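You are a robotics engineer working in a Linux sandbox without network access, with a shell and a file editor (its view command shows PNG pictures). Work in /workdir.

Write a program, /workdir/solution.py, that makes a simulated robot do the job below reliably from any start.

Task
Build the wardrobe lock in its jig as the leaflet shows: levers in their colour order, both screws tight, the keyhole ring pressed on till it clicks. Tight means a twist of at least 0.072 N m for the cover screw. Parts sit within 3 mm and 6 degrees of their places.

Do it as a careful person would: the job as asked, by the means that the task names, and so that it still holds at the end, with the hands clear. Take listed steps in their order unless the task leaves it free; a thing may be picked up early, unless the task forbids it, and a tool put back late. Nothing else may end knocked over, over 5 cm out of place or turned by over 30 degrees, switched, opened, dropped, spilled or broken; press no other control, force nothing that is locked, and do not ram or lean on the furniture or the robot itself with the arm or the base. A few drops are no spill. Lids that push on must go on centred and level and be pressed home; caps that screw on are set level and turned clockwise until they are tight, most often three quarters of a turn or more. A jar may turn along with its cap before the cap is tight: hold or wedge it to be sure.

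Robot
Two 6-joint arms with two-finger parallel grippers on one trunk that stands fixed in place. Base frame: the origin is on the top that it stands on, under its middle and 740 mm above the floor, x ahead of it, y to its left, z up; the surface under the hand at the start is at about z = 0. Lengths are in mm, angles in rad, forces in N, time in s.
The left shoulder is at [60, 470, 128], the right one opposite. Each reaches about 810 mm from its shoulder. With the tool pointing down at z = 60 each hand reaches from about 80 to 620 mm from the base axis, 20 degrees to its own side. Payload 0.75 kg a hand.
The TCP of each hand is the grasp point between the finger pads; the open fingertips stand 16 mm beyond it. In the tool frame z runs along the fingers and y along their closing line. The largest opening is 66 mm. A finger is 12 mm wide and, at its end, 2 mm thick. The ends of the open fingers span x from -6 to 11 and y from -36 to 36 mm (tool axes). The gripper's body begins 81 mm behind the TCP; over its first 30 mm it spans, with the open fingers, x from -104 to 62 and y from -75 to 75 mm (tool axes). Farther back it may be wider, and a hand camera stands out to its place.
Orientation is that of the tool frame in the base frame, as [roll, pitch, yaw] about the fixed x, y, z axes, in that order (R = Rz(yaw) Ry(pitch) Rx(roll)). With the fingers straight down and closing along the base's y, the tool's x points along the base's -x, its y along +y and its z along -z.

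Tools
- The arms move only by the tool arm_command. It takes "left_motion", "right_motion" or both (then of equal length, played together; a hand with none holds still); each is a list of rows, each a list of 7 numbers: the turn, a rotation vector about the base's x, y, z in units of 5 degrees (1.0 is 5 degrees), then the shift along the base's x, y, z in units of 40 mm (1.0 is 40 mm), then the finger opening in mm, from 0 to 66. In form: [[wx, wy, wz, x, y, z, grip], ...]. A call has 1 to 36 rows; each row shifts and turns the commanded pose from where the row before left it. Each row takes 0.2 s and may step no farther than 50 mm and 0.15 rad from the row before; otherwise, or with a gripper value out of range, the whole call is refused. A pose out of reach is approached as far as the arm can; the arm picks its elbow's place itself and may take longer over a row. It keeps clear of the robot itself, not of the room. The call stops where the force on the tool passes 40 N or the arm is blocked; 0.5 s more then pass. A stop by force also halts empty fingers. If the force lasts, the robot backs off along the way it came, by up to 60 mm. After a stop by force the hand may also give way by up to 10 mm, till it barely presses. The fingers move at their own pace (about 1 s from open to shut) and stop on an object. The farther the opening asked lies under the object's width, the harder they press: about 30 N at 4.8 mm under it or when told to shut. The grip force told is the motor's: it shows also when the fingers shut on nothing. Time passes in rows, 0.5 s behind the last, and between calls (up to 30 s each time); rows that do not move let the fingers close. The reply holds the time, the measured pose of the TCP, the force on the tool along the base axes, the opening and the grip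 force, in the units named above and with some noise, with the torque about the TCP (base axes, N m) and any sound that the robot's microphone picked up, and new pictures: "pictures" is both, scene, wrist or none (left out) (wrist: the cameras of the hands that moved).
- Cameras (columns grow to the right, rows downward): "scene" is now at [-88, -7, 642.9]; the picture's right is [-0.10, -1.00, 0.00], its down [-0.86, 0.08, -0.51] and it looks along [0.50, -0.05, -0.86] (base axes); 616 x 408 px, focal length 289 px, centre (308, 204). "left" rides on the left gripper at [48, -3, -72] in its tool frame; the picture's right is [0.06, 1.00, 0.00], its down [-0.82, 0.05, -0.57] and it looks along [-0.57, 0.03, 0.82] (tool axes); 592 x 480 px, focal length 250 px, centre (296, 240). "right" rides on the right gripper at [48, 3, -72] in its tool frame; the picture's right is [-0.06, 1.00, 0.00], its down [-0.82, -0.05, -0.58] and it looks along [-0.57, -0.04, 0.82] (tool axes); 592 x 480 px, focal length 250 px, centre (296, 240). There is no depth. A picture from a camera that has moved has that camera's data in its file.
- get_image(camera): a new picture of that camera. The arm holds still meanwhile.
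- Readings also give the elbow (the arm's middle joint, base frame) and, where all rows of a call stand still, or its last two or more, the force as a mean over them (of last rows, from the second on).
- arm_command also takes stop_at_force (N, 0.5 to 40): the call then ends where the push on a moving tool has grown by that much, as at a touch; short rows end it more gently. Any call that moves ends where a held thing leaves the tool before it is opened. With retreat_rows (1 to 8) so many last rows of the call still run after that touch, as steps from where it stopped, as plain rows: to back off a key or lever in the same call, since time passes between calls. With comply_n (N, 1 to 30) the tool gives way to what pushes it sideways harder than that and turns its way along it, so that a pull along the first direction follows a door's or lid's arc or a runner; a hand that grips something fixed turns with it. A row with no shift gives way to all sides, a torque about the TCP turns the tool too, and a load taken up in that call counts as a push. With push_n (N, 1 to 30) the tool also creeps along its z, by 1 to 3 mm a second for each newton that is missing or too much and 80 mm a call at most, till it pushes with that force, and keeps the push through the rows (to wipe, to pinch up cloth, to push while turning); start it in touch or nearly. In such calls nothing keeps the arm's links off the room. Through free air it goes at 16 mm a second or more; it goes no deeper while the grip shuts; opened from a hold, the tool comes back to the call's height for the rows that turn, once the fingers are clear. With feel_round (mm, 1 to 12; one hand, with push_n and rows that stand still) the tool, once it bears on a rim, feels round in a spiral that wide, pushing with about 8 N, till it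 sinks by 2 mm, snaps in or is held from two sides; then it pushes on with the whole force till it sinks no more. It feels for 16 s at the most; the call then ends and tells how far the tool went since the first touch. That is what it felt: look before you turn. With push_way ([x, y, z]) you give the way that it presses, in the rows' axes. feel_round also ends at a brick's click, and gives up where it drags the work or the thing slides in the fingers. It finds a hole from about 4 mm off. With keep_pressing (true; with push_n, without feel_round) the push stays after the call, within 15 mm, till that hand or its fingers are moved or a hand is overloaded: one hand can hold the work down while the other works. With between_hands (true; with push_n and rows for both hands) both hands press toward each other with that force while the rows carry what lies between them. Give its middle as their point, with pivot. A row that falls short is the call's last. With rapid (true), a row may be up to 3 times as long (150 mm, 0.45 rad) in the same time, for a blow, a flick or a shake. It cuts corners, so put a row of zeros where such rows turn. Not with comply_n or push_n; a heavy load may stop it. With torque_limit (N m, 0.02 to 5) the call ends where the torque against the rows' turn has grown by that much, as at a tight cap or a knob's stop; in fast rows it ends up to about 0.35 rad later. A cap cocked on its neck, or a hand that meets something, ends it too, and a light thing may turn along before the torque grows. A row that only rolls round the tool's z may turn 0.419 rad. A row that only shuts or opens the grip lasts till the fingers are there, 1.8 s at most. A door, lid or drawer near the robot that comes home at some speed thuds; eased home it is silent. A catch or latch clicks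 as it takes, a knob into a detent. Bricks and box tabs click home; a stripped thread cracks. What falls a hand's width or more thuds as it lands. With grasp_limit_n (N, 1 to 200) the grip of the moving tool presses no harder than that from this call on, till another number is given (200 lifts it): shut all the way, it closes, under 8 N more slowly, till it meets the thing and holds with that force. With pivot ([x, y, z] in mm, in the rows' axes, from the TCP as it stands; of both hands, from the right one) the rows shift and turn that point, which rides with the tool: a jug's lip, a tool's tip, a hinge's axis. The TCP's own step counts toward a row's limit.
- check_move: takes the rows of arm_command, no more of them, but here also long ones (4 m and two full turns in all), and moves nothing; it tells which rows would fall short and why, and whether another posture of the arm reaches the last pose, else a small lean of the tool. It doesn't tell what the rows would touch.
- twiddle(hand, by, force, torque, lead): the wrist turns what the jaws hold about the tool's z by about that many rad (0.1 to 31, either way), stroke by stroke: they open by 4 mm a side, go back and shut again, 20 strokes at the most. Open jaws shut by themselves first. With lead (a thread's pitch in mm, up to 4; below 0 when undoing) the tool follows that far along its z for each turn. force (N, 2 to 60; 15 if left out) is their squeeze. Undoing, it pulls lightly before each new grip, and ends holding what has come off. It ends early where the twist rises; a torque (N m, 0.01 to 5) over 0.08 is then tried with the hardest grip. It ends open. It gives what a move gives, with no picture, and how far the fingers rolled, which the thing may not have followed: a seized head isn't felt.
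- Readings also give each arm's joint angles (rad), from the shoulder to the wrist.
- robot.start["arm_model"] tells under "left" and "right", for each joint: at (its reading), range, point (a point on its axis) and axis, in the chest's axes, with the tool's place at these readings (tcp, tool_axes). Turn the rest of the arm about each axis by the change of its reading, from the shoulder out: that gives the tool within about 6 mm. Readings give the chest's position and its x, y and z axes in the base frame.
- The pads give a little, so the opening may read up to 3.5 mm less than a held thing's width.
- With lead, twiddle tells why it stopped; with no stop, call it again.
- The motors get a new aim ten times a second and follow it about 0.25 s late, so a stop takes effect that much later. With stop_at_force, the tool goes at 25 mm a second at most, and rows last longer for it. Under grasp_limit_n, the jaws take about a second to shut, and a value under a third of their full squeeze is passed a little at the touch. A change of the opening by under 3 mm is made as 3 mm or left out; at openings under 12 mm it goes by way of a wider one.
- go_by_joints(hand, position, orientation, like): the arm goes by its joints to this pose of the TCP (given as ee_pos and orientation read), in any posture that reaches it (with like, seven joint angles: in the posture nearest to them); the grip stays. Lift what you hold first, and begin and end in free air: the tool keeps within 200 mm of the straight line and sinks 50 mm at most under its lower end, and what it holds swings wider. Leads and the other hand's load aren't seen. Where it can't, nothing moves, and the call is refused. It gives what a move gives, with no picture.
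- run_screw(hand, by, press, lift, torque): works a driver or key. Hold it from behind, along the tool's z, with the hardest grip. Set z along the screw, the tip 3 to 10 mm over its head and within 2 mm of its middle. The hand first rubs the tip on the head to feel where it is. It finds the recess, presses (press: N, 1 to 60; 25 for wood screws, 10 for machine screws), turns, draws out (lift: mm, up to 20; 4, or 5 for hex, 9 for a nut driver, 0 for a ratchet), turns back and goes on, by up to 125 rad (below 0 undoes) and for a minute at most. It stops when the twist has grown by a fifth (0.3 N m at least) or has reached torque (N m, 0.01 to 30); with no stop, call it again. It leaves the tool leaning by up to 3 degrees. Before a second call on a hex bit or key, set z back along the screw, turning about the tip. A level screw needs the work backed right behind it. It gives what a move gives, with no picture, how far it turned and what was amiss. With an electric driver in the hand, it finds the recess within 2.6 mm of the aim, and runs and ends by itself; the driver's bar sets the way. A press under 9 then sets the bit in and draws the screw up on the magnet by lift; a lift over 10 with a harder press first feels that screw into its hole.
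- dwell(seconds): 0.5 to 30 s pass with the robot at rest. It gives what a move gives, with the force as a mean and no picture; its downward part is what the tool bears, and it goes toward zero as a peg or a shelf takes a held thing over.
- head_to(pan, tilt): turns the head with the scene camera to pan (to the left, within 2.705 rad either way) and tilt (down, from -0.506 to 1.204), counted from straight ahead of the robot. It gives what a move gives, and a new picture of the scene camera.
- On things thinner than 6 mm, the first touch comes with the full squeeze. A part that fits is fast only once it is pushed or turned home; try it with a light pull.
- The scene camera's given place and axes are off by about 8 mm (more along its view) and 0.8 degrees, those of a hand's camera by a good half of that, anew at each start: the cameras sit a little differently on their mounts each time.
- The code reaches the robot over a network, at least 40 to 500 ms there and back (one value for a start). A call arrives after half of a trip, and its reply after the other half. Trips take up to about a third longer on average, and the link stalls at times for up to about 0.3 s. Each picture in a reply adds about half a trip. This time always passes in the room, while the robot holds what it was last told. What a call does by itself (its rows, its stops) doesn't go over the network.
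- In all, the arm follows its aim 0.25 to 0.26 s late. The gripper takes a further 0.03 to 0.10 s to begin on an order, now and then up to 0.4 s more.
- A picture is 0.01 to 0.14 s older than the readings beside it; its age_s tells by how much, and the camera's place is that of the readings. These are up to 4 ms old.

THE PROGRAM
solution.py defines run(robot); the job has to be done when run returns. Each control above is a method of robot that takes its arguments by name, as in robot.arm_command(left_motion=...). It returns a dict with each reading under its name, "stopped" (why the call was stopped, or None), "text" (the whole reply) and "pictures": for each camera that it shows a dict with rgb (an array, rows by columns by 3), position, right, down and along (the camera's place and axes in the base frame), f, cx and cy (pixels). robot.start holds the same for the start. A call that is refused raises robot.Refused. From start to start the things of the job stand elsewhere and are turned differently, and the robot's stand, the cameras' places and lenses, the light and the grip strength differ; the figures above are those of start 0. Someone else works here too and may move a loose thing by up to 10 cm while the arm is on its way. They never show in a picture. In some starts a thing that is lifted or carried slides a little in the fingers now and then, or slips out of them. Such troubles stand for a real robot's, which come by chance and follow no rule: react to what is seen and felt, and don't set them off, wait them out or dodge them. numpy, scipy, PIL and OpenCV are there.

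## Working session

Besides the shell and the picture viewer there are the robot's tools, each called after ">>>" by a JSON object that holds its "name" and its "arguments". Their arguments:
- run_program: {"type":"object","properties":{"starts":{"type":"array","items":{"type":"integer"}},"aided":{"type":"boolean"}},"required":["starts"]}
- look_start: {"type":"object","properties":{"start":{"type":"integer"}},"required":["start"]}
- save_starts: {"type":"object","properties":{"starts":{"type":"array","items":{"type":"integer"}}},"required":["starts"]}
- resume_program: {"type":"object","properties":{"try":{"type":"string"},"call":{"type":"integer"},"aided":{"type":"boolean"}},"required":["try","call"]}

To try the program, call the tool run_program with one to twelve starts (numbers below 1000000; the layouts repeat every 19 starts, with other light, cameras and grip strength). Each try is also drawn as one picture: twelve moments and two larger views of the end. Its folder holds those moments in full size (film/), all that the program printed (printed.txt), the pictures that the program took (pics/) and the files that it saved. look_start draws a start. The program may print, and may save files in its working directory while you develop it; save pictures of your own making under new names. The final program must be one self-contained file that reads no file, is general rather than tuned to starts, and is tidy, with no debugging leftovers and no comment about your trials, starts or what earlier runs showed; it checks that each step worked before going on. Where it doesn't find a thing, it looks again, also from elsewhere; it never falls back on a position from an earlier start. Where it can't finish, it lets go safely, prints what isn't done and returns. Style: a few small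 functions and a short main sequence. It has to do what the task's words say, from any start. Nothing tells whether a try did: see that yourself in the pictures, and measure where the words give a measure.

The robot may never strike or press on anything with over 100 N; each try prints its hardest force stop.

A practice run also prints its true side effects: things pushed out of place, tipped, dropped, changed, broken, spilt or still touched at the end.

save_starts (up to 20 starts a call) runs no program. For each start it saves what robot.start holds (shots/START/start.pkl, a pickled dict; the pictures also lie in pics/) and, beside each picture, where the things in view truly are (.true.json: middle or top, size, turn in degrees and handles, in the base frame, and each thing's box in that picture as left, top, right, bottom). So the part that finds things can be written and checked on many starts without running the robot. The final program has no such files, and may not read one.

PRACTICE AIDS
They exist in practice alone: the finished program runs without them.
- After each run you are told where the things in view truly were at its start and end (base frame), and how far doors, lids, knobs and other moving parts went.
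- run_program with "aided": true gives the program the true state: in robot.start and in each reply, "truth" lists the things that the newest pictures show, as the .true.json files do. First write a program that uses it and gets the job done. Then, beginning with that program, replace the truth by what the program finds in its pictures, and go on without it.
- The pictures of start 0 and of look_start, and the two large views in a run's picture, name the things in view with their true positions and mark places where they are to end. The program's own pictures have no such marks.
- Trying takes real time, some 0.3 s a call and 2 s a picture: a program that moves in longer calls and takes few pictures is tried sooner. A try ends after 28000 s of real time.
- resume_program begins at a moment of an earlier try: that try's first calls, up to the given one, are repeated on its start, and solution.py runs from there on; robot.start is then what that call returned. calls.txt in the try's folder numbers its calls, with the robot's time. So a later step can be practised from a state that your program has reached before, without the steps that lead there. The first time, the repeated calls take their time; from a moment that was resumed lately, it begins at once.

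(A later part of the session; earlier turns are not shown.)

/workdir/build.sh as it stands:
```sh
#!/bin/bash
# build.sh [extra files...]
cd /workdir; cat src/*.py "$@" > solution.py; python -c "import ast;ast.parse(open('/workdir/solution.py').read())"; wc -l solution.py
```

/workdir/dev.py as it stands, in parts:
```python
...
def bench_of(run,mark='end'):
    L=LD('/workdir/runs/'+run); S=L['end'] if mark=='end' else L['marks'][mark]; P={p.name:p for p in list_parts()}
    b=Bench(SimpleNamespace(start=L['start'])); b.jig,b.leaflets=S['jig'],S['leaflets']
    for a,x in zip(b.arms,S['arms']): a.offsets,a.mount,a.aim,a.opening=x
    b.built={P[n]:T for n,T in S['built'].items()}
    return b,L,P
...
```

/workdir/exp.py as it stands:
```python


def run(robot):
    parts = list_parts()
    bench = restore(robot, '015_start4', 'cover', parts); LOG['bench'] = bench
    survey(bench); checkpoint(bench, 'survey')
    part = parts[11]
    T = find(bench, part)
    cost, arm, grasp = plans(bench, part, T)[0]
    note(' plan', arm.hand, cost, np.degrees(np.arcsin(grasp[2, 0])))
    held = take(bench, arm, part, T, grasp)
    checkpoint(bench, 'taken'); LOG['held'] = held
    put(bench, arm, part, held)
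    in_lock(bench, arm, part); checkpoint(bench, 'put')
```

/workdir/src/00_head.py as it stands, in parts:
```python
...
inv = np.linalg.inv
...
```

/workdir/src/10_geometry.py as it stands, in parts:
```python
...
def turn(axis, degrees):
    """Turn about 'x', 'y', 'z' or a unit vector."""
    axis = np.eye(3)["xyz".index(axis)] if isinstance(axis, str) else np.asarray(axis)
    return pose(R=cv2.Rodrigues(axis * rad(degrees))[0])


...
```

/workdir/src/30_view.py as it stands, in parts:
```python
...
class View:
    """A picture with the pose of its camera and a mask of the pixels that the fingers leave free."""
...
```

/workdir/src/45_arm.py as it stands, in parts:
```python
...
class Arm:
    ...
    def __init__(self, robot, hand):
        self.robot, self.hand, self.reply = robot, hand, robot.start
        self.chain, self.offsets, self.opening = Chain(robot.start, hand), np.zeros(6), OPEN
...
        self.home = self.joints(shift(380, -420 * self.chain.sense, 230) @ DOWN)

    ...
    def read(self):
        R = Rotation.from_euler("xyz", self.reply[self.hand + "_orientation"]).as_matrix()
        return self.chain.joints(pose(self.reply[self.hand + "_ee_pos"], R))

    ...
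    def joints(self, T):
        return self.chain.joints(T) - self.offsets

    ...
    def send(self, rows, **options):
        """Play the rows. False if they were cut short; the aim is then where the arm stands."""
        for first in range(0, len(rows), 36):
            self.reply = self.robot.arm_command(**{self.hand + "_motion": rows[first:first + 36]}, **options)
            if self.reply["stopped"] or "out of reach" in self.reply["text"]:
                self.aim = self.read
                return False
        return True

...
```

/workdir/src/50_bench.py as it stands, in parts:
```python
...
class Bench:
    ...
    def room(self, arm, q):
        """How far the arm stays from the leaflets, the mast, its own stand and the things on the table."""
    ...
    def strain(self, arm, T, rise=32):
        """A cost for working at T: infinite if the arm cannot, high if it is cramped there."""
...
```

```bash
cd /workdir && python - <<'E'
s=open('src/45_arm.py').read()
s=s.replace('''        self.aim = self.read
        self.mount = inv(self.tool) @ View(robot.start["pictures"][hand]).camera''','''        self.aim, self.picture = self.read, robot.start["pictures"][hand]
        self.mount = inv(self.tool) @ View(self.picture).camera''')
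open('src/45_arm.py','w').write(s)
E
./build.sh exp.py hooks.py
```

```text
1334 solution.py
```

>>> {"name": "resume_program", "arguments": {"try": "015_start4", "call": 421, "aided": true}}

```text
start 4: the program ran to its end; ended at 1204 s after 39 calls; force stops 0; side effects: lk screw0 is still touched; picture: runs/017_start4/film.png
truly, at the start (base frame, mm): lock case middle [90.0, -142.0, 21.0], turned 14.0 degrees; lock bolt middle [227.0, -188.0, 21.0], turned -83.0 degrees; guide sleeve middle [73.0, 222.0, 9.0], turned 141.0 degrees; key barrel middle [276.0, -42.0, 14.0], turned 150.0 degrees; red lock lever middle [301.0, 308.0, 23.0], turned -90.0 degrees; white lock lever middle [182.0, 208.0, 23.0], turned -90.0 degrees; blue lock lever middle [240.0, 308.0, 23.0], turned -90.0 degrees; purple lock lever middle [301.0, 223.0, 23.0], turned -92.0 degrees; green lock lever middle [182.0, 302.0, 23.0], turned -86.0 degrees; black lock lever middle [241.0, 208.0, 23.0], turned -90.0 degrees; lock cover middle [338.0, -190.0, 23.0], turned -90.0 degrees; cover screw middle [360.0, 75.0, 4.0], turned -166.0 degrees; cover screw middle [282.0, 120.0, 4.0], turned -22.0 degrees; keyhole ring middle [280.0, 11.0, 4.0], turned -79.0 degrees; lock leaflet middle [503.0, 42.0, 133.0], turned -86.0 degrees; cross screwdriver middle [336.0, -294.0, 15.0], turned 3.0 degrees
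truly, at the end (base frame, mm): lock case middle [204.0, 20.0, 27.0], turned -90.0 degrees; lock bolt middle [214.0, 33.0, 24.0], turned -90.0 degrees; key barrel middle [187.0, 20.0, 29.0], turned 104.0 degrees; lock cover middle [202.0, 20.0, 34.0], turned -89.0 degrees; cover screw middle [360.0, 76.0, 40.0], turned -165.0 degrees; keyhole ring middle [280.0, 11.0, 4.0], turned -79.0 degrees; lock leaflet middle [503.0, 42.0, 133.0], turned -86.0 degrees; cross screwdriver middle [336.0, -294.0, 15.0], turned 3.0 degrees
: _run(Spy(robot))
         ~~~~^^^^^^^^^^^^
  File "solution.py", line 1273, in run
    put(bench, arm, part, held)
    ~~~^^^^^^^^^^^^^^^^^^^^^^^^
  File "solution.py", line 1215, in put
    seat = inv(bench.jig) @ tool @ held
           ~~~~~~~~~~~~~~~^~~~~~
ValueError: matmul: Input operand 1 does not have enough dimensions (has 0, gufunc core with signature (n?,k),(k,m?)->(n?,m?) requires 1)

cpu 7 looks 25 calls 460
```

```bash
cd /workdir && cat runs/017_start4/notes.txt; tail -1 runs/017_start4/calls.txt; cat > t2.py <<'E'
from dev import *
b,L,P=bench_of('017_start4'); p=P['first screw']; G=inv(L['held']); print(G)
for yaw in range(0,360,45):
    T=b.jig@p.seat@turn('z',yaw)@G; a=b.arms[1]; print(yaw,a.joints(T),b.room(a,a.joints(T)),b.strain(a,T,36))
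E
python t2.py
```

```text
444/19 ==== done survey
448/21 inspect first screw 0.66 0.37 [-23.5  -5.    9.3]
452/23 inspect first screw 0.78 0.58 [ 3.3 -0.3 -0.6]
452/23  plan left 15.81 75.00
454/24  hover 0.63 78 [-0.7  0.  -0.1]
455/24   settle 1 [-0.7  0.   0.4]
459/24  grip 0.46 7.80 [ 0.5 -0.1 -0.4]
460/24 ==== done taken
460 1203.4 s arm_command
[[  0.25  -0.21   0.94 -13.82]
 [ -0.06  -0.98  -0.2    3.01]
 [  0.97  -0.01  -0.26  11.89]
 [  0.     0.     0.     1.  ]]
0 [0.86 0.42 2.4  2.17 1.16 0.18] -61.09259456021679 inf
45 [ 1.48  0.38  2.53 -2.56  1.14 -0.22] -61.058180731206605 inf
90 [ 1.76  0.57  2.   -1.4   1.37 -0.67] -61.033305123959636 inf
135 [ 1.64  0.92  1.25 -0.91  1.95 -0.87] -61.03253953182888 inf
180 [ 1.42  1.43  0.19 -0.79  2.7  -0.96] -60.426512959456325 inf
225 [1.17 1.43 0.19 0.55 2.81 0.43] -59.72352834435365 inf
270 [0.92 1.06 0.96 0.9  2.17 0.69] -61.11562186455805 inf
315 [0.76 0.68 1.77 1.27 1.54 0.57] -61.11638745668902 inf
```

```bash
cd /workdir && ls && wc -l src/*.py && cat build.sh exp.py hooks.py
```

```text
arm0.py
arm1.py
base0.py
build.sh
dev.py
ds.py
dump.py
exp.py
fit_bolt.py
fit_case.py
fit_finger.py
fit_lever.py
gt.pkl
gt.py
hooks.py
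kin0.py
mont.py
pics
runs
shots
solution.py
src
start0
t.py
t2.py
tints.pkl
tplan.py
up.py
v
   19 src/00_head.py
   47 src/10_geometry.py
  112 src/20_shape.py
   63 src/25_parts.py
   63 src/27_catalog.py
  154 src/30_view.py
   43 src/32_search.py
   56 src/35_fingers.py
   59 src/40_kin.py
  132 src/45_arm.py
  102 src/50_bench.py
  113 src/55_calibrate.py
  107 src/60_find.py
   65 src/65_plan.py
  125 src/70_handle.py
 1260 total
#!/bin/bash
# build.sh [extra files...]
cd /workdir; cat src/*.py "$@" > solution.py; python -c "import ast;ast.parse(open('/workdir/solution.py').read())"; wc -l solution.py


def run(robot):
    parts = list_parts()
    bench = restore(robot, '015_start4', 'cover', parts); LOG['bench'] = bench
    survey(bench); checkpoint(bench, 'survey')
    part = parts[11]
    T = find(bench, part)
    cost, arm, grasp = plans(bench, part, T)[0]
    note(' plan', arm.hand, cost, np.degrees(np.arcsin(grasp[2, 0])))
    held = take(bench, arm, part, T, grasp)
    checkpoint(bench, 'taken'); LOG['held'] = held
    put(bench, arm, part, held)
    in_lock(bench, arm, part); checkpoint(bench, 'put')


# ---- development hooks
import pickle, time, traceback, os
np.set_printoptions(precision=1, suppress=True, linewidth=170)
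LOG = dict(looks=[], truth={}, notes=[], marks={})
CALLS = [0]
def note(*a):
    line = '%d/%d ' % (CALLS[0], len(LOG['looks']) - 1) + ' '.join('%.2f' % x if isinstance(x, float) else str(np.array(x) if isinstance(x, list) else x) for x in a)
    LOG['notes'].append(line)
def _truths(part):
    key = {'case': 'lock case', 'bolt': 'lock bolt', 'cover': 'lock cover'}.get(part.name, 'cover screw' if 'screw' in part.name else part.name.replace(' lever', ' lock lever'))
    return [t for t in LOG.get('now') or [] if t['name'] == key]
def true(part): return [(t['centre'], t['yaw'], t['tilt']) for t in _truths(part)].__repr__().replace('.0', '')
def err(part, T):
    p = part.shape.points; c = apply(T, (p.min(0) + p.max(0)) / 2 + [0, 0, -1 if part.shape is COVER or 'lever' in part.name else 0])
    return min([c - t['centre'] for t in _truths(part)], key=norm, default=c)
def state(bench):
    return dict(jig=bench.jig, leaflets=bench.leaflets, built={p.name: T for p, T in bench.built.items()},
                arms=[(a.offsets, a.mount, a.aim, a.opening) for a in bench.arms], views=[v.index for v in bench.views], call=CALLS[0])
def checkpoint(bench, name):
    LOG['marks'][name] = state(bench); note('==== done', name)
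class Spy:
    def __init__(s, robot): s._r = robot; s.start = robot.start; s.Refused = robot.Refused; s.note(robot.start)
    def note(s, r):
        if r.get('truth'): LOG['now'] = r['truth']
    def __getattr__(s, name):
        def call(**k):
            r = getattr(s._r, name)(**k); CALLS[0] += 1; s.note(r)
            if r['stopped'] or 'out of reach' in r['text']: note('   !!', name, r['stopped'], [l for l in r['text'].split('\n') if 'out of reach' in l].__repr__())
            for l in r['text'].split('\n'):
                if l.startswith(('sound', 'heard')) or 'microphone' in l: note('   ))', l)
            return r
        return call
def restore(robot, run, mark, parts):
    L = pickle.load(open('/workdir/runs/%s/log.pkl' % run, 'rb')); S = L['marks'][mark]
    b = Bench(SimpleNamespace(start=L['start'])); b.robot = robot; b.jig, b.leaflets = S['jig'], S['leaflets']
    LOG['start'] = L['start']; CALLS[0] = S['call']
    for a, (a.offsets, a.mount, a.aim, a.opening) in [(a, x) for a, x in zip(b.arms, S['arms'])]: a.robot, a.reply = robot, robot.start
    b.built = {p: S['built'][p.name] for p in parts if p.name in S['built']}
    for i in S['views']:
        l = L['looks'][i]; LOG['looks'].append(l)
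        v = View(dict(rgb=cv2.imdecode(l['jpg'], 1), f=l['f'], cx=296, cy=240, right=[1, 0, 0], down=[0, 1, 0], along=[0, 0, 1], position=[0, 0, 0]), l['camera'])
        mask_fingers(v, l['tool'], l['width']); v.index = len(LOG['looks']) - 1; b.views.append(v)
    return b
_look = Arm.look
def look(self):
    v = _look(self)
    LOG['looks'].append(dict(h=self.hand, call=CALLS[0], jpg=cv2.imencode('.png', self.picture['rgb'], [cv2.IMWRITE_PNG_COMPRESSION, 1])[1], f=self.picture['f'], camera=v.camera, tool=self.tool, width=self.width, truth=LOG.get('now')))
    v.index = len(LOG['looks']) - 1
    return v
Arm.look = look
_run = run
def run(robot):
    t = time.process_time(); LOG['start'] = robot.start
    try: _run(Spy(robot))
    except Exception: print(traceback.format_exc()[-400:])
    print('cpu %.0f' % (time.process_time() - t), 'looks', len(LOG['looks']), 'calls', CALLS[0])
    if 'bench' in LOG: LOG['end'] = state(LOG.pop('bench'))
    pickle.dump(LOG, open('log.pkl', 'wb')); open('notes.txt', 'w').write('\n'.join(LOG['notes']) + '\n')
```

```bash
cd /workdir && cat src/00_head.py src/10_geometry.py src/20_shape.py src/25_parts.py src/27_catalog.py
```

```text
"""Builds the six-lever wardrobe lock in its jig.

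Every part is found by fitting its edges to the hand cameras' pictures. The jig is the
world's reference: seeing it calibrates each arm, and every part is steered onto its
seat by measuring the held part and the jig in the same picture.
Lengths are in mm. Poses are 4x4 matrices.
"""
from dataclasses import dataclass
from functools import cached_property
from types import SimpleNamespace

import cv2
import numpy as np
from scipy.optimize import least_squares
from scipy.spatial.transform import Rotation

inv = np.linalg.inv
norm = np.linalg.norm
rad = np.radians


# ---------------------------------------------------------------- poses

def pose(p=(0, 0, 0), R=np.eye(3)):
    T = np.eye(4)
    T[:3, :3], T[:3, 3] = R, p
    return T


def shift(x=0.0, y=0.0, z=0.0):
    return pose((x, y, z))


def turn(axis, degrees):
    """Turn about 'x', 'y', 'z' or a unit vector."""
    axis = np.eye(3)["xyz".index(axis)] if isinstance(axis, str) else np.asarray(axis)
    return pose(R=cv2.Rodrigues(axis * rad(degrees))[0])


def from_twist(x):
    return pose(x[:3], cv2.Rodrigues(np.array(x[3:], float))[0])


def to_twist(T):
    return np.r_[T[:3, 3], Rotation.from_matrix(T[:3, :3]).as_rotvec()]


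def apply(T, points):
    return np.asarray(points, float) @ T[:3, :3].T + T[:3, 3]


def unit(v):
    return v / np.maximum(norm(v, axis=-1, keepdims=True), 1e-9)


def yaw_of(T):
    return np.degrees(np.arctan2(T[1, 0], T[0, 0]))


def tilt_of(T):
    return np.degrees(np.arccos(np.clip(T[2, 2], -1, 1)))


def spread(xy, z, tilt, yaw):
    """Standard deviations of a pose, from mm and degrees."""
    return np.array([xy, xy, z, rad(tilt), rad(tilt), rad(yaw)])


# ---------------------------------------------------------------- shapes

def arc(x, y, r, a0=0, a1=360):
    a = rad(np.linspace(a0, a1, int(abs(a1 - a0) / 22.5) + 1))
    return [(x + r * c, y + r * s) for c, s in zip(np.cos(a), np.sin(a))]


def box(x0, x1, y0, y1, r=0):
    if not r:
        return [(x0, y0), (x1, y0), (x1, y1), (x0, y1)]
    return (arc(x1 - r, y0 + r, r, -90, 0) + arc(x1 - r, y1 - r, r, 0, 90)
            + arc(x0 + r, y1 - r, r, 90, 180) + arc(x0 + r, y0 + r, r, 180, 270))


def loop(outline, z):
    return [(x, y, z) for x, y in list(outline) + [outline[0]]]


def sample_line(line, step):
    """Points along a polyline, with their tangents."""
    line = np.array(line, float)
    legs = np.diff(line, axis=0)
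    ends = np.cumsum(norm(legs, axis=1))
    count = max(1, int(ends[-1] / step + 0.37))
    at = (np.arange(count) + 0.47) * ends[-1] / count
    leg = np.searchsorted(ends, at)
    along = unit(legs)[leg]
    return line[leg + 1] - along * (ends[leg] - at)[:, None], along


class Shape:
    """A rigid thing's edges, and its solid as a height field to tell what it hides.

    slabs: (z0, z1, outline, *holes). lathes: (x, y, bore, [(radius, z), ...]) from the foot
    up. lines: further edges as polylines. Foot edges are left out unless feet is set.
    """
    CELL = 0.25

    def __init__(self, slabs=(), lathes=(), lines=(), step=1.5, feet=True):
        self.slabs, self.lathes, self.step = slabs, lathes, step
        lines = list(lines)
        for z0, z1, *outlines in slabs:
            lines += [loop(o, z) for o in outlines for z in ((z0, z1) if feet else (z1,))]
        samples = [sample_line(line, step) for line in lines]
        for x, y, bore, profile in lathes:
            for r, z in [profile[0], profile[-1]] + [(bore, profile[-1][1])] * bool(bore):
                a = np.linspace(0, 2 * np.pi, int(r * 3.1) + 6, endpoint=False)
                c, s, o = np.cos(a), np.sin(a), np.zeros_like(a)
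                samples.append((np.c_[x + r * c, y + r * s, z + o], np.c_[-s, c, o]))
        self.points, self.tangents = (np.vstack(part) for part in zip(*samples))

    def edges(self, eye):
        """Edge points and tangents seen from eye, with the outlines of the round parts."""
        samples = [(self.points, self.tangents)]
        for x, y, _, profile in self.lathes:
            to_eye = eye[:2] - (x, y)
            for (r0, z0), (r1, z1) in zip(profile, profile[1:]):
                if z1 - z0 < 1.4:
                    continue
                cosine = (r0 + (r1 - r0) * (eye[2] - z0) / (z1 - z0)) / max(norm(to_eye), 1e-6)
                for side in (-1, 1) if abs(cosine) < 0.9 else ():
                    a = np.arctan2(to_eye[1], to_eye[0]) + side * np.arccos(cosine)
                    ends = [(x + r * np.cos(a), y + r * np.sin(a), z) for r, z in ((r0, z0), (r1, z1))]
                    samples.append(sample_line(ends, min(self.step, 1.5)))
        return (np.vstack(part) for part in zip(*samples))

    @cached_property
    def solid(self):
        corners = [self.points] + [[(x + k * r, y + k * r, z) for r, z in profile for k in (-1, 1)]
                                   for x, y, _, profile in self.lathes]
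        low, high = np.vstack(corners).min(0) - 1, np.vstack(corners).max(0) + 1
        size = ((high - low)[1::-1] / self.CELL).astype(int) + 2
        top, bottom = np.full(size, -1e3, "f4"), np.full(size, 1e3, "f4")
        slabs = list(self.slabs)
        for x, y, bore, profile in self.lathes:
            for (r0, z0), (r1, z1) in zip(profile, profile[1:]):
                slabs.append((z0, z1, arc(x, y, min(r0, r1)), *[arc(x, y, bore)] * bool(bore)))
        for z0, z1, *outlines in slabs:
            mask = np.zeros(size, "u1")
            cv2.fillPoly(mask, [np.int32(np.round((np.array(o) - low[:2]) / self.CELL)) for o in outlines], 1)
            mask = (cv2.erode(mask, np.ones((3, 3))) > 0) & (z1 > z0)
            top[mask], bottom[mask] = np.maximum(top[mask], z1), np.minimum(bottom[mask], z0)
        return low, high, top, bottom

    @cached_property
    def roof(self):
        return cv2.dilate(self.solid[2], cv2.getStructuringElement(cv2.MORPH_ELLIPSE, (9, 9)))

    def depth(self, points):
        """How far the deepest of the points (in this shape's frame) lies under the solid's top."""
        cell = ((points[:, :2] - self.solid[0][:2]) / self.CELL + 0.5).astype(int)
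        inside = ((cell >= 0) & (cell < self.roof.shape[::-1])).all(1)
        return np.max(self.roof[cell[inside, 1], cell[inside, 0]] - points[inside, 2], initial=-1e3)

    def hides(self, points, eye):
        """Which of the points (in this shape's frame) the solid hides from eye."""
        low, high, top, bottom = self.solid
        ray = eye - points
        ray[np.abs(ray) < 1e-9] = 1e-9
        a, b = (low - points) / ray, (high - points) / ray
        near = np.minimum(a, b).max(1).clip(0, 1)
        far = np.maximum(a, b).min(1).clip(0, 1)
        hidden = np.zeros(len(points), bool)
        crossing = far > near
        t = near[crossing, None] + (far - near)[crossing, None] * np.linspace(0.02, 1, 40) ** 1.5
        p = points[crossing, None] + ray[crossing, None] * t[..., None]
        cell = ((p[..., :2] - low[:2]) / self.CELL + 0.5).astype(int)
        i, j = cell[..., 1], cell[..., 0]
        hidden[crossing] = ((p[..., 2] < top[i, j] - 0.1) & (p[..., 2] > bottom[i, j] + 0.1)).any(1)
        return hidden


# ---------------------------------------------------------------- the parts
# The lock's frame has its origin under the middle of the case and x toward the levers' pivot.

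PIVOT, KEY, GUIDE, BOSSES = (32, 10), (0, -16.5), (-31, -6.3), [(-41, -18), (41, -18)]
FLOOR, RIM, LEAF = 3.0, 21.0, 2.4


def pin(x, y, r, tip, z0, z1, taper=3.0):
    return x, y, 0, [(r, z0), (r, z1 - taper), (tip, z1)]


def uprights(outline, z0, z1):
    return [[(x, y, z0), (x, y, z1)] for x, y in outline]


def jig_shape():
    pins = [(36, 33.3), (-36, 33.3), (36, -33.3), (-36, -33.3), (-56.4, -13.95), (56.4, -12.1)]
    mark = [(-88.9, 9.95), (-67.7, 0.45), (-67.7, 19.45)]
    return Shape([(-10.5, -0.8, box(-89.8, 89.8, -51.3, 51.3))], [pin(x, y, 3.8, 2.15, 0, 9.7, 8.3) for x, y in pins],
                 [loop(mark, 0.25), loop(arc(-78, -40, 7.7), 0.9), loop(arc(78, 40, 7.7), 0.9)], 2.5, False)


def case_shape():
    inner = [(-49, 26), (49, 26), (49, -26), (-49, -26), (-49, -0.3)]
    wall = ([(-52, -0.3)] + arc(-48.7, -25.7, 3.3, 180, 270) + arc(48.7, -25.7, 3.3, -90, 0)
            + arc(48.7, 25.7, 3.3, 0, 90) + arc(-48.7, 25.7, 3.3, 90, 180)
            + [(-52, 20.6), (-49, 20.6)] + inner)
    posts = [pin(*PIVOT, 2.9, 2.1, FLOOR, 29), pin(*KEY, 2.9, 2.1, FLOOR, 17.5), pin(*GUIDE, 2.4, 1.5, FLOOR, 17.5)]
    bosses = [(x, y, 2.1, [(5.1, FLOOR), (5.1, RIM)]) for x, y in BOSSES]
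    lines = [loop(box(-52, 52, -29, 29, 3.3), 0.6), [(x, y, FLOOR) for x, y in inner]]
    return Shape([(0, RIM, wall)], posts + bosses, lines, 2, False)


def bolt_shape():
    plate = [(-26.8, -10), (6.5, -10), (6.5, -5), (15.8, -5), (15.8, -10), (55, -10), (55, 10), (-26.8, 10)]
    head, stump = box(-55, -26.8, -9.8, 9.8), box(-0.4, 2.7, -0.5, 2.5)
    return Shape([(0, 2, plate, box(38, 47.7, -3.15, 3.15)), (0, 15.7, head), (2, 17, stump)],
                 lines=uprights(head, 0, 15.7) + uprights(stump, 2, 17))


def lever_shape(belly):
    """A lever with its origin in the pivot hole. Its belly and its gate go with its colour."""
    gate = belly - 15.6
    outline = (arc(0, 0, 9, -85, 85) + [(-21.6, 11)] + arc(-52, 8, 3, 90, 180) + arc(-52, -8, 3, 180, 270)
               + [(-45, -11), (-37, -belly), (-27, -belly), (-17.5, -10.2)])
    window = [(-46.7, -3.75), (-36.8, -3.75), (-36.8, gate - 1), (-32.8, gate - 1), (-32.8, -5), (-25.9, -5),
              (-25.9, 6.3), (-32.8, 6.3), (-32.8, gate + 1), (-36.8, gate + 1), (-36.8, 4.65), (-46.7, 4.65)]
    return Shape([(0, LEAF, outline, window, arc(0, 0, 3.3))], (), [[(-20.9, -10, LEAF), (-20.9, 10, LEAF)]], 1.2, False)


def cover_shape():
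    holes = [arc(*PIVOT, 3.3), arc(*KEY, 6.25)] + [arc(x, y, 2.5) for x, y in BOSSES]
    return Shape([(0, 2, box(-52, 52, -29, 29, 3.4), *holes)], feet=False)


JIG, CASE, BOLT, COVER = jig_shape(), case_shape(), bolt_shape(), cover_shape()
BARREL = Shape(lathes=[(0, 0, 3.05, [(5.9, 0), (5.9, 26.7), (5.1, 28)])], lines=[loop(arc(0, 0, 5.9), 26.7)])
SLEEVE = Shape(lathes=[(0, 0, 2.6, [(5.35, 0), (5.35, 17)])])
RING = Shape(lathes=[(0, 0, 6.1, [(10.9, 0), (10.9, 6.8), (9.9, 8)])], lines=[loop(arc(0, 0, 10.9), 6.8), loop(arc(0, 0, 6.1), 0)])
SCREW = Shape(lathes=[(0, 0, 0, [(1.6, 0), (2.4, 1.3), (2.4, 9), (4.5, 9), (4.5, 12.7), (3.4, 14)])],
              lines=[loop(arc(0, 0, 4.5), z) for z in (9, 12.7)], step=1)


@dataclass(eq=False)
class Part:
    """What the program knows of a part. Points are in the part's own frame."""
    name: str
    shape: Shape
    seat: np.ndarray  # its pose in the lock
    entry: float  # how far above its seat it first meets the lock
    keys: list  # the points that have to be lined up
    grip: tuple  # the point between the pads
    depth: float  # how far the fingertips reach past that point
    width: float
    paint: tuple  # its tint against that of wood
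    patch: list  # points that show the paint
    size: tuple  # the length and breadth of the painted patch
    levels: tuple  # heights at which it may rest
    rests: tuple = (np.eye(4),)  # the ways it may lie
    leans: tuple = ()  # further tilts that it may have
    round: bool = False
    play: float = 0.4  # how well it has to be lined up
    plain: float = 0.58  # the least belief in a fit that shows the part plainly

    @property
    def middle(self):
        return np.mean(self.patch, 0)


STEEL, BRASS = (-0.35, -0.07, 0.25), (0.33, 0.35, 0.3)
LEVERS = [("red", 16, (0.35, -0.75, -0.17)), ("white", 13, (-0.34, -0.08, 0.55)), ("blue", 18, (-0.91, -0.19, -0.1)),
          ("purple", 14, (-0.54, -0.76, -0.05)), ("green", 17, (-0.39, 0.58, -0.15)), ("black", 15, (-0.34, -0.13, -0.4))]


def dots(xs, ys, z):
    return [(x, y, z) for x in xs for y in ys]


def list_parts():
    """The parts in the leaflet's order."""
    propped = [turn("x", a) @ turn("y", b) for a in (-7, 0, 7) for b in (-7, 0, 7)]
    rolled = [turn("x", a) for a in (-45, -33, -20, 0, 20, 33, 45)]
    parts = [
        Part("case", CASE, np.eye(4), 9.7, dots((-25, 25), [0], 0), (0, 0, 15), 6, 58,
             STEEL, dots(range(-30, 31, 15), (-9, 0, 14), FLOOR), (104, 58), (0, 10), leans=propped, play=0.8),
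        Part("bolt", BOLT, shift(-11, 10, FLOOR), 26, [(-41, 0, 0), (15, 0, 0)], (-50, 0, 10), 4, 19.6,
             STEEL, dots((-15, 10, 22, 32), (-2, 6), 2) + dots((-48, -36), (-5, 5), 15.7), (110, 20), (0, 12, 22), leans=propped),
        Part("key barrel", BARREL, shift(*KEY, FLOOR), 14.5, [(0, 0, 0)], (0, 0, 22), 4.5, 12,
             BRASS, loop(arc(0, 0, 4.2), 28), (12, 12), (0, 10), round=True, plain=0.48),
        Part("guide sleeve", SLEEVE, shift(*GUIDE, FLOOR), 14.5, [(0, 0, 0)], (0, 0, 13.5), 3.5, 10.7,
             (-0.26, -0.07, -0.5), loop(arc(0, 0, 4), 17), (11, 11), (0, 10), round=True)]
    for i, (colour, belly, paint) in enumerate(LEVERS):
        z = FLOOR + LEAF * (i + 1)
        parts.append(Part(colour + " lever", lever_shape(belly), shift(*PIVOT, z), 29 - z, [(0, 0, 0)], (-5, 0, 1.2), 3, 19,
                          paint, dots([-51], (-6, 0, 6), 2) + dots((-44, -36, -28), (-8, 8.3), 2), (34, 24), (0, 12, 22), leans=rolled))
    parts.append(Part("cover", COVER, shift(z=RIM), 10, [(*KEY, 0), (*PIVOT, 0)], (0, 0, 1), 3, 58,
                      STEEL, dots((-40, -20, 0, 20, 42), (-5, 3, 20), 2), (104, 58), (0, 12, 22), leans=propped))
    for side, boss in zip(("first", "second"), BOSSES):
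        parts.append(Part(side + " screw", SCREW, shift(*boss, RIM - 2), 4, [(0, 0, 0)], (0, 0, 11), 2.5, 9,
                          (-0.27, -0.03, 0.1), [(0, 0, z) for z in (3, 5, 7, 10, 11, 12)], (14, 7), (0, 10),
                          rests=[shift(z=1.9) @ turn("y", 75)], round=True, plain=0.45))
    parts.append(Part("keyhole ring", RING, shift(*KEY, RIM + 2), 8, [(0, 0, 0)], (0, 0, 4.5), 3, 22,
                      BRASS, loop(arc(0, 0, 8), 8), (22, 22), (0, 10), round=True, plain=0.52))
    return parts
```

```bash
cd /workdir && cat src/30_view.py src/32_search.py src/35_fingers.py src/40_kin.py
```

```text
# ---------------------------------------------------------------- pictures and edge fits

class View:
    """A picture with the pose of its camera and a mask of the pixels that the fingers leave free."""

    def __init__(self, picture, camera=None):
        self.rgb, self.f = picture["rgb"], picture["f"]
        self.centre = np.array([picture["cx"], picture["cy"]]) - 0.5
        axes = np.array([picture["right"], picture["down"], picture["along"]]).T
        self.camera = pose(picture["position"], axes) if camera is None else camera
        self.free = np.ones(self.rgb.shape[:2], "u1")
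        image = cv2.GaussianBlur(self.rgb.astype("f4"), (0, 0), 0.7)
        self.level = np.median(image[:200:3, ::3])
        self.log = np.log(image + 0.5 * self.level + 2)
        grain = norm(np.diff(self.log[:200:2], axis=1), axis=2)
        self.faint = max(0.03, 3.5 * np.median(grain))
        self.fields = {}

    @property
    def eye(self):
        return self.camera[:3, 3]

    @cached_property
    def tint(self):
        """Each pixel's warmth (red over blue), greenness and brightness, as logarithms."""
        r, g, b = np.moveaxis(np.log(cv2.GaussianBlur(self.rgb.astype("f4"), (0, 0), 0.8) + 0.06 * self.level + 1), 2, 0)
        return np.dstack([r - b, 2 * g - r - b, (r + g + b) / 3]).astype("f4")

    @cached_property
    def contrast(self):
        """The tint less that of the bare wood nearby."""
        warmth, green, _ = np.moveaxis(self.tint, 2, 0)
        wood = ((warmth - 0.12) / 0.2).clip(0, 1) ** 2 * (np.abs(green - 0.08) < 0.11) * self.free
        sums = np.dstack([self.tint * wood[..., None], wood]).astype("f4")
        sums = cv2.blur(sums, (51, 51)) + 0.15 * sums.mean((0, 1)) + 1e-6
        return self.tint - sums[..., :3] / sums[..., 3:]

    def likeness(self, paint, points):
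        """How well the picture has the paint's contrast at the points, from 0 to 1."""
        pixels, hue = self.project(points), np.array(paint[:2])
        contrast = self.sample(self.contrast, pixels)
        if norm(hue) > 0.45:  # a strong colour may be stronger still
            contrast[..., :2] /= np.maximum(1, contrast[..., :2] @ hue / (hue @ hue))[..., None]
        off = (contrast - paint) / np.r_[0.06 + 0.33 * np.abs(hue), 0.38]
        return np.exp(-0.5 * (off ** 2).sum(-1)) * self.sample(self.free, pixels, cv2.INTER_NEAREST)

    def project(self, points):
        p = apply(inv(self.camera), points)
        return self.f * p[..., :2] / np.maximum(p[..., 2:], 1) + self.centre

    def on_plane(self, pixel, z):
        ray = self.camera[:3, :3] @ np.r_[(pixel - self.centre) / self.f, 1]
        return self.eye + ray * (z - self.eye[2]) / min(ray[2], -0.05)

    def sample(self, image, pixels, how=cv2.INTER_LINEAR):
        return cv2.remap(image, pixels.astype("f4"), None, how)

    def sees(self, points):
        pixels = self.project(points).reshape(1, -1, 2)
        inside = ((pixels > 3) & (pixels < np.array(self.free.shape[::-1]) - 4)).all(2)
        return (inside & (self.sample(self.free, pixels, cv2.INTER_NEAREST) > 0))[0]

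    def edge_field(self, slack):
        """For eight directions: how sure it is that such an edge passes near each pixel."""
        if slack not in self.fields:
            dx, dy = (cv2.Sobel(self.log, cv2.CV_32F, 1 - k, k) / 8 for k in (0, 1))
            xx, yy, xy = (dx * dx).sum(2), (dy * dy).sum(2), (dx * dy).sum(2)
            power, way = xx + yy, 0.5 * np.arctan2(2 * xy, xx - yy)
            ridge = power > 0.4 * cv2.dilate(power, np.ones((3, 3)))
            strength = ridge * power / (power + (1.5 * self.faint) ** 2)
            near = cv2.getStructuringElement(cv2.MORPH_ELLIPSE, (2 * int(slack) + 1,) * 2)
            layers = []
            for k in range(8):
                layer = cv2.dilate(strength * np.cos(way - k * np.pi / 8).astype("f4") ** 8, near)
                layer = cv2.GaussianBlur(layer, (0, 0), 0.5 * slack)
                layer -= 0.5 * cv2.blur(layer, (25, 25))
                layer[self.free == 0] = layer[:, [0, -1]] = layer[[0, -1]] = 0.2
                layers.append(layer)
            self.fields[slack] = np.array(layers)
        return self.fields[slack]

    def find_edges(self, pixels, normals, reach):
        """Offset of the likeliest edge along each normal, and its strength from 0 to 1."""
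        s = np.arange(-np.ceil(2 * reach) - 1, np.ceil(2 * reach) + 1.1, 0.5)
        line = pixels[:, None] + normals[:, None] * s[:, None]
        across = normals[:, None, ::-1] * (1, -1)
        profile = sum(self.sample(self.log, line + k * across) for k in (-1, 0, 1)) / 3
        slope = norm(profile[:, 2:] - profile[:, :-2], axis=2)
        before, here, after = slope[:, :-2], slope[:, 1:-1], slope[:, 2:]
        strength = (here >= before) * (here > after) * here ** 2 / (here ** 2 + self.faint ** 2)
        liking = strength * here ** 0.3 * np.exp(-0.5 * (s[2:-2] / reach) ** 2)
        best = np.arange(len(pixels)), liking.argmax(1)
        bend = np.minimum(before[best] + after[best] - 2 * here[best], -1e-6)
        offset = s[2:-2][best[1]] + np.clip(0.25 * (before[best] - after[best]) / bend, -0.3, 0.3)
        return offset, strength[best]


def visible_edges(view, shape, T, others=(), cropped=True):
    """The shape's edge points and tangents that the view shows, in the shape's frame."""
    eye = apply(inv(T), view.eye)
    points, tangents = shape.edges(eye)
    keep = norm(np.cross(tangents, unit(points - eye)), axis=1) > 0.25
    if cropped:
        keep &= view.sees(apply(T, points))
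    for other, place in [(shape, T), *others]:
        if keep.any():
            keep[keep] = ~other.hides(apply(inv(place) @ T, points[keep]), apply(inv(place), view.eye))
    return points[keep], tangents[keep]


def edge_terms(view, points, tangents, T, reach):
    """Pixel offsets to the edges found, their strengths, and their slopes to a twist of T."""
    seen = inv(view.camera) @ T
    p = apply(seen, points)
    pixels = view.f * p[:, :2] / p[:, 2:] + view.centre
    t = tangents @ seen[:3, :3].T
    normals = unit(t[:, :2] - p[:, :2] / p[:, 2:] * t[:, 2:])[:, ::-1] * (1, -1)
    offset, strength = view.find_edges(pixels, normals, reach)
    slope = np.c_[normals, -(normals * p[:, :2]).sum(1) / p[:, 2]] * view.f / p[:, 2:] @ seen[:3, :3]
    return offset, strength, np.c_[slope, np.cross(points, slope)]


class Fit:
    """A fitted pose T, with the share of its edges that were found (score), their number and
    the information matrix about a twist of T."""

    def __init__(self, T, score=0.0, count=0, information=np.zeros((6, 6))):
        self.T, self.score, self.count, self.information = T, score, count, information
        self.merit = score * count / (count + 10)


def fit_edges(views, shape, T, sigma, others=(), reaches=(4, 3, 2, 1.5, 1, 1, 0.7, 0.7), about=None):
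    """Fit the shape's pose from the guess T, which is good to sigma in the frame about."""
    frame = np.eye(4) if about is None else inv(T) @ about
    R, lever = frame[:3, :3], np.cross(np.eye(3), frame[:3, 3])
    to_frame = np.block([[R.T, -R.T @ lever], [np.zeros((3, 3)), R.T]]) / np.array(sigma)[:, None]
    prior, guess = to_frame.T @ to_frame, T
    for i, reach in enumerate(reaches):
        if i % 3 == 0:
            shown = [(view, *visible_edges(view, shape, T, others)) for view in views]
        terms = [edge_terms(*seen, T, reach) for seen in shown if len(seen[1])]
        if not terms:
            return Fit(guess)
        offset, strength, slope = (np.concatenate(part) for part in zip(*terms))
        step, away = np.zeros(6), to_twist(inv(guess) @ T)
        for _ in range(3):
            weight = strength / (1 + ((offset - slope @ step) / (0.6 * reach)) ** 2) ** 2 / max(1, reach) ** 2
            information = slope.T * weight @ slope
            step = np.linalg.solve(information + prior, slope.T @ (weight * offset) - prior @ away)
        T = T @ from_twist(step)
    score = np.mean(strength * np.exp(-0.5 * ((offset - slope @ step) / 0.7) ** 2))
    return Fit(T, score, len(offset), information)


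def search_edges(view, shape, guesses, offsets, others=(), slack=1.5, keep=3):
    """The poses, among the guesses shifted by the offsets, whose edges match the picture best."""
    field, found = view.edge_field(slack), []
    moves = offsets @ view.camera[:3, :3]
    for T in guesses:
        points, tangents = visible_edges(view, shape, T, others, cropped=False)
        thin = slice(None, None, len(points) // 120 + 1)
        seen = inv(view.camera) @ T
        p, t = apply(seen, points[thin]), tangents[thin] @ seen[:3, :3].T
        if len(p) < 6 or p[:, 2].min() < 20:
            continue
        way = t[:, :2] - p[:, :2] / p[:, 2:] * t[:, 2:]
        layer = np.round(np.arctan2(way[:, 0], -way[:, 1]) * 8 / np.pi).astype(int) % 8
        p = (p + moves[:, None]).astype("f4")
        pixels = (view.f * p[..., :2] / p[..., 2:] + view.centre + 0.5).astype(int)
        u, v = (pixels[..., k].clip(0, field.shape[2 - k] - 1) for k in (0, 1))
        score = field[layer, v, u].mean(1)
        for _ in range(keep):
            best = score.argmax()
            found.append((score[best], pose(offsets[best]) @ T))
            score[norm(offsets - offsets[best], axis=1) < 2 * slack * p[0, 0, 2] / view.f + 1] = -1
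    return [T for _, T in sorted(found, key=lambda hit: -hit[0])[:keep]]


def lattice(span, step, heights=(0,)):
    """Offsets within a level disc, at each of the heights."""
    line = np.arange(-(span // step), span // step + 0.5) * step
    grid = np.stack(np.meshgrid(line, line, heights), -1).reshape(-1, 3)
    return grid[norm(grid[:, :2], axis=1) <= span + step / 2]


def locate(views, shape, guesses, span, sigma, others=(), heights=(0,), keep=3):
    """Search round the guesses in the first view, then fit the best matches to all. Returns the best fit."""
    view = views[0]
    per_pixel = apply(inv(view.camera), guesses[0][:3, 3])[2] / view.f
    step = max(1.5 * per_pixel, span / 25)
    slack = min(4, max(1.5, round(step / max(per_pixel, 0.1))))
    matches = search_edges(view, shape, guesses, lattice(span, step, heights), others, slack, keep)
    reaches = (slack + len(views), slack + len(views) - 1, 2, 1.5, 1, 1, 0.7, 0.7)
    fits = [fit_edges(views, shape, T, sigma, others, reaches, pose(apply(T, shape.points.mean(0)))) for T in matches]
    return max(fits, key=lambda fit: fit.merit, default=Fit(guesses[0]))


# ---------------------------------------------------------------- the fingers

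# Sections through a finger in the tool's frame: z, x from, x to, y from, y to (y from its pad).
FINGER = np.array([(16, -1.6, 8.2, 0, 1.69), (-30, -18.65, 17.35, 4.77, 21.8),
                   (-46, -25.5, 27, 6.4, 25), (-60, -31.5, 23.5, 8, 24)])


def finger_corners(width):
    """Corners of the sections, by finger and section."""
    corners = np.array([[(x, y + width / 2, z) for x in (x0, x1) for y in (y0, y1)] for z, x0, x1, y0, y1 in FINGER])
    return np.array([corners, corners * (1, -1, 1)])


def finger_outline(width):
    """Points and tangents of the fingers' outline, as a shape gives them."""
    lines = []
    for tip, root in finger_corners(width)[:, :2]:
        lines += [[tip[0] + (tip[0] - root[0]) * k for k in (-0.04, -1.3)], [root[3], tip[3] + (root[3] - tip[3]) * 0.04]]
    ends = [sample_line(tip[[2, 0]] + (tip[[0, 2]] - tip[[2, 0]]) * 0.15, 0.9) for tip in finger_corners(width)[:, 0]]
    return (np.vstack(part) for part in zip(*[sample_line(line, 2) for line in lines], *ends))


def find_mount(picture, mount, width):
    """Correct the camera's pose in the tool's frame by the fingers' outline in its picture."""
    view = View(picture, mount)
    points, tangents = finger_outline(width)
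    grey = np.log(cv2.GaussianBlur(view.rgb.astype("f4").mean(2), (0, 0), 1.5) + 0.3 * view.level)
    dx, dy = cv2.Sobel(grey, cv2.CV_32F, 1, 0), cv2.Sobel(grey, cv2.CV_32F, 0, 1)
    pixels = view.project(points)
    normals = unit(view.project(points + tangents) - pixels)[:, ::-1] * (1, -1)
    middles = view.project(finger_corners(width)[:, :2].mean((1, 2)))[(points[:, 1] < 0).astype(int)]
    normals *= np.sign(((pixels - middles) * normals).sum(1))[:, None]
    moves = lattice(14, 1, np.arange(-14, 15))
    pixels = view.project(points[::2] + moves[:, None])
    brighter = view.sample(dx, pixels) * normals[::2, 0] + view.sample(dy, pixels) * normals[::2, 1]
    T = pose(moves[np.tanh(brighter).mean(1).argmax()])
    outline = SimpleNamespace(edges=lambda eye: (points, tangents), hides=lambda p, eye: np.zeros(len(p), bool))
    fit = fit_edges([view], outline, T, spread(4, 4, 0.4, 0.4), reaches=(4, 3, 2, 2, 1.5, 1, 1, 0.8, 0.8))
    return inv(fit.T) @ mount, fit.score


def mask_fingers(view, tool, width):
    for finger in apply(tool, finger_corners(width)):
        for piece in zip(finger, finger[1:]):
            cv2.fillConvexPoly(view.free, cv2.convexHull(np.int32(view.project(np.vstack(piece)).round())), 0)
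    view.free = cv2.erode(view.free, np.ones((7, 7)))


def finger_points(width):
    """Points all through the lowest 28 mm of both fingers."""
    z, a, b = (v.reshape(-1, 1) for v in np.meshgrid([0, 2, 4, 7, 10, 14, 20, 28], np.linspace(0, 1, 7), [0, 0.5, 1]))
    z, x0, x1, y0, y1 = (FINGER[0] + (FINGER[1] - FINGER[0]) * z / 46).T
    points = np.c_[x0 + (x1 - x0) * a[:, 0], width / 2 + y0 + (y1 - y0) * b[:, 0], z]
    return np.vstack([points, points * (1, -1, 1)])


# ---------------------------------------------------------------- kinematics

TIP = np.array([3.3, 0.0, 16.0])
DOWN = turn("y", 180)


def spin_z(a):
    c, s = np.cos(a), np.sin(a)
    return np.array([[c, -s, 0], [s, c, 0], [0, 0, 1]])


def spin_y(a):
    c, s = np.cos(a), np.sin(a)
    return np.array([[c, 0, s], [0, 1, 0], [-s, 0, c]])


class Chain:
    """An arm's six joints: waist, shoulder, elbow and a spherical wrist."""

    def __init__(self, start, hand):
        model = start["arm_model"][hand]
        points = np.array(model["point"]) + start["chest position"]
        self.shoulder, elbow, wrist = points[1], points[3], points[5]
        self.sense = np.sign(model["axis"][0][2])
        self.upper, self.fore = norm(elbow - self.shoulder), norm(wrist - elbow)
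        self.hand = norm(np.array(model["tcp"]) + start["chest position"] - wrist)
        upper = elbow - self.shoulder
        out = np.cross(model["axis"][1], (0, 0, 1))
        self.crank = np.arctan2(upper @ out, upper[2]) - model["at"][1]

    def frames(self, q):
        """The joints' places and axes, and the tool's pose."""
        s = self.sense
        waist = spin_z(s * q[0])
        elbow = self.shoulder + waist @ spin_y(q[1] + self.crank)[:, 2] * self.upper
        fore = waist @ spin_y(q[1] + q[2])
        wrist = elbow + fore[:, 2] * self.fore
        rolled = fore @ spin_z(s * q[3])
        R = rolled @ spin_y(q[4]) @ spin_z(s * q[5])
        places = np.array([self.shoulder, self.shoulder, elbow, wrist, wrist, wrist])
        axes = np.array([(0, 0, s), waist[:, 1], waist[:, 1], s * fore[:, 2], rolled[:, 1], s * R[:, 2]])
        return places, axes, pose(wrist + R[:, 2] * self.hand, R)

    def tool(self, q):
        return self.frames(q)[2]

    def joints(self, T, roll=0.0):
        """The elbow-up joint angles for a tool pose, with the last one nearest to roll."""
        d = T[:3, 3] - T[:3, 2] * self.hand - self.shoulder
        bearing, reach, a, b = np.arctan2(d[1], d[0]), norm(d), self.upper, self.fore
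        bend = np.arccos(np.clip((reach ** 2 - a ** 2 - b ** 2) / (2 * a * b), -1, 1))
        lean = np.arctan2(norm(d[:2]), d[2]) - np.arctan2(b * np.sin(bend), a + b * np.cos(bend))
        W = (spin_z(bearing) @ spin_y(lean + bend)).T @ T[:3, :3]
        s = self.sense
        last = s * np.arctan2(W[2, 1], -W[2, 0])
        return np.array([s * bearing, lean - self.crank, bend + self.crank, s * np.arctan2(W[1, 2], W[0, 2]),
                         np.arccos(np.clip(W[2, 2], -1, 1)), roll + (last - roll + np.pi) % (2 * np.pi) - np.pi])
```

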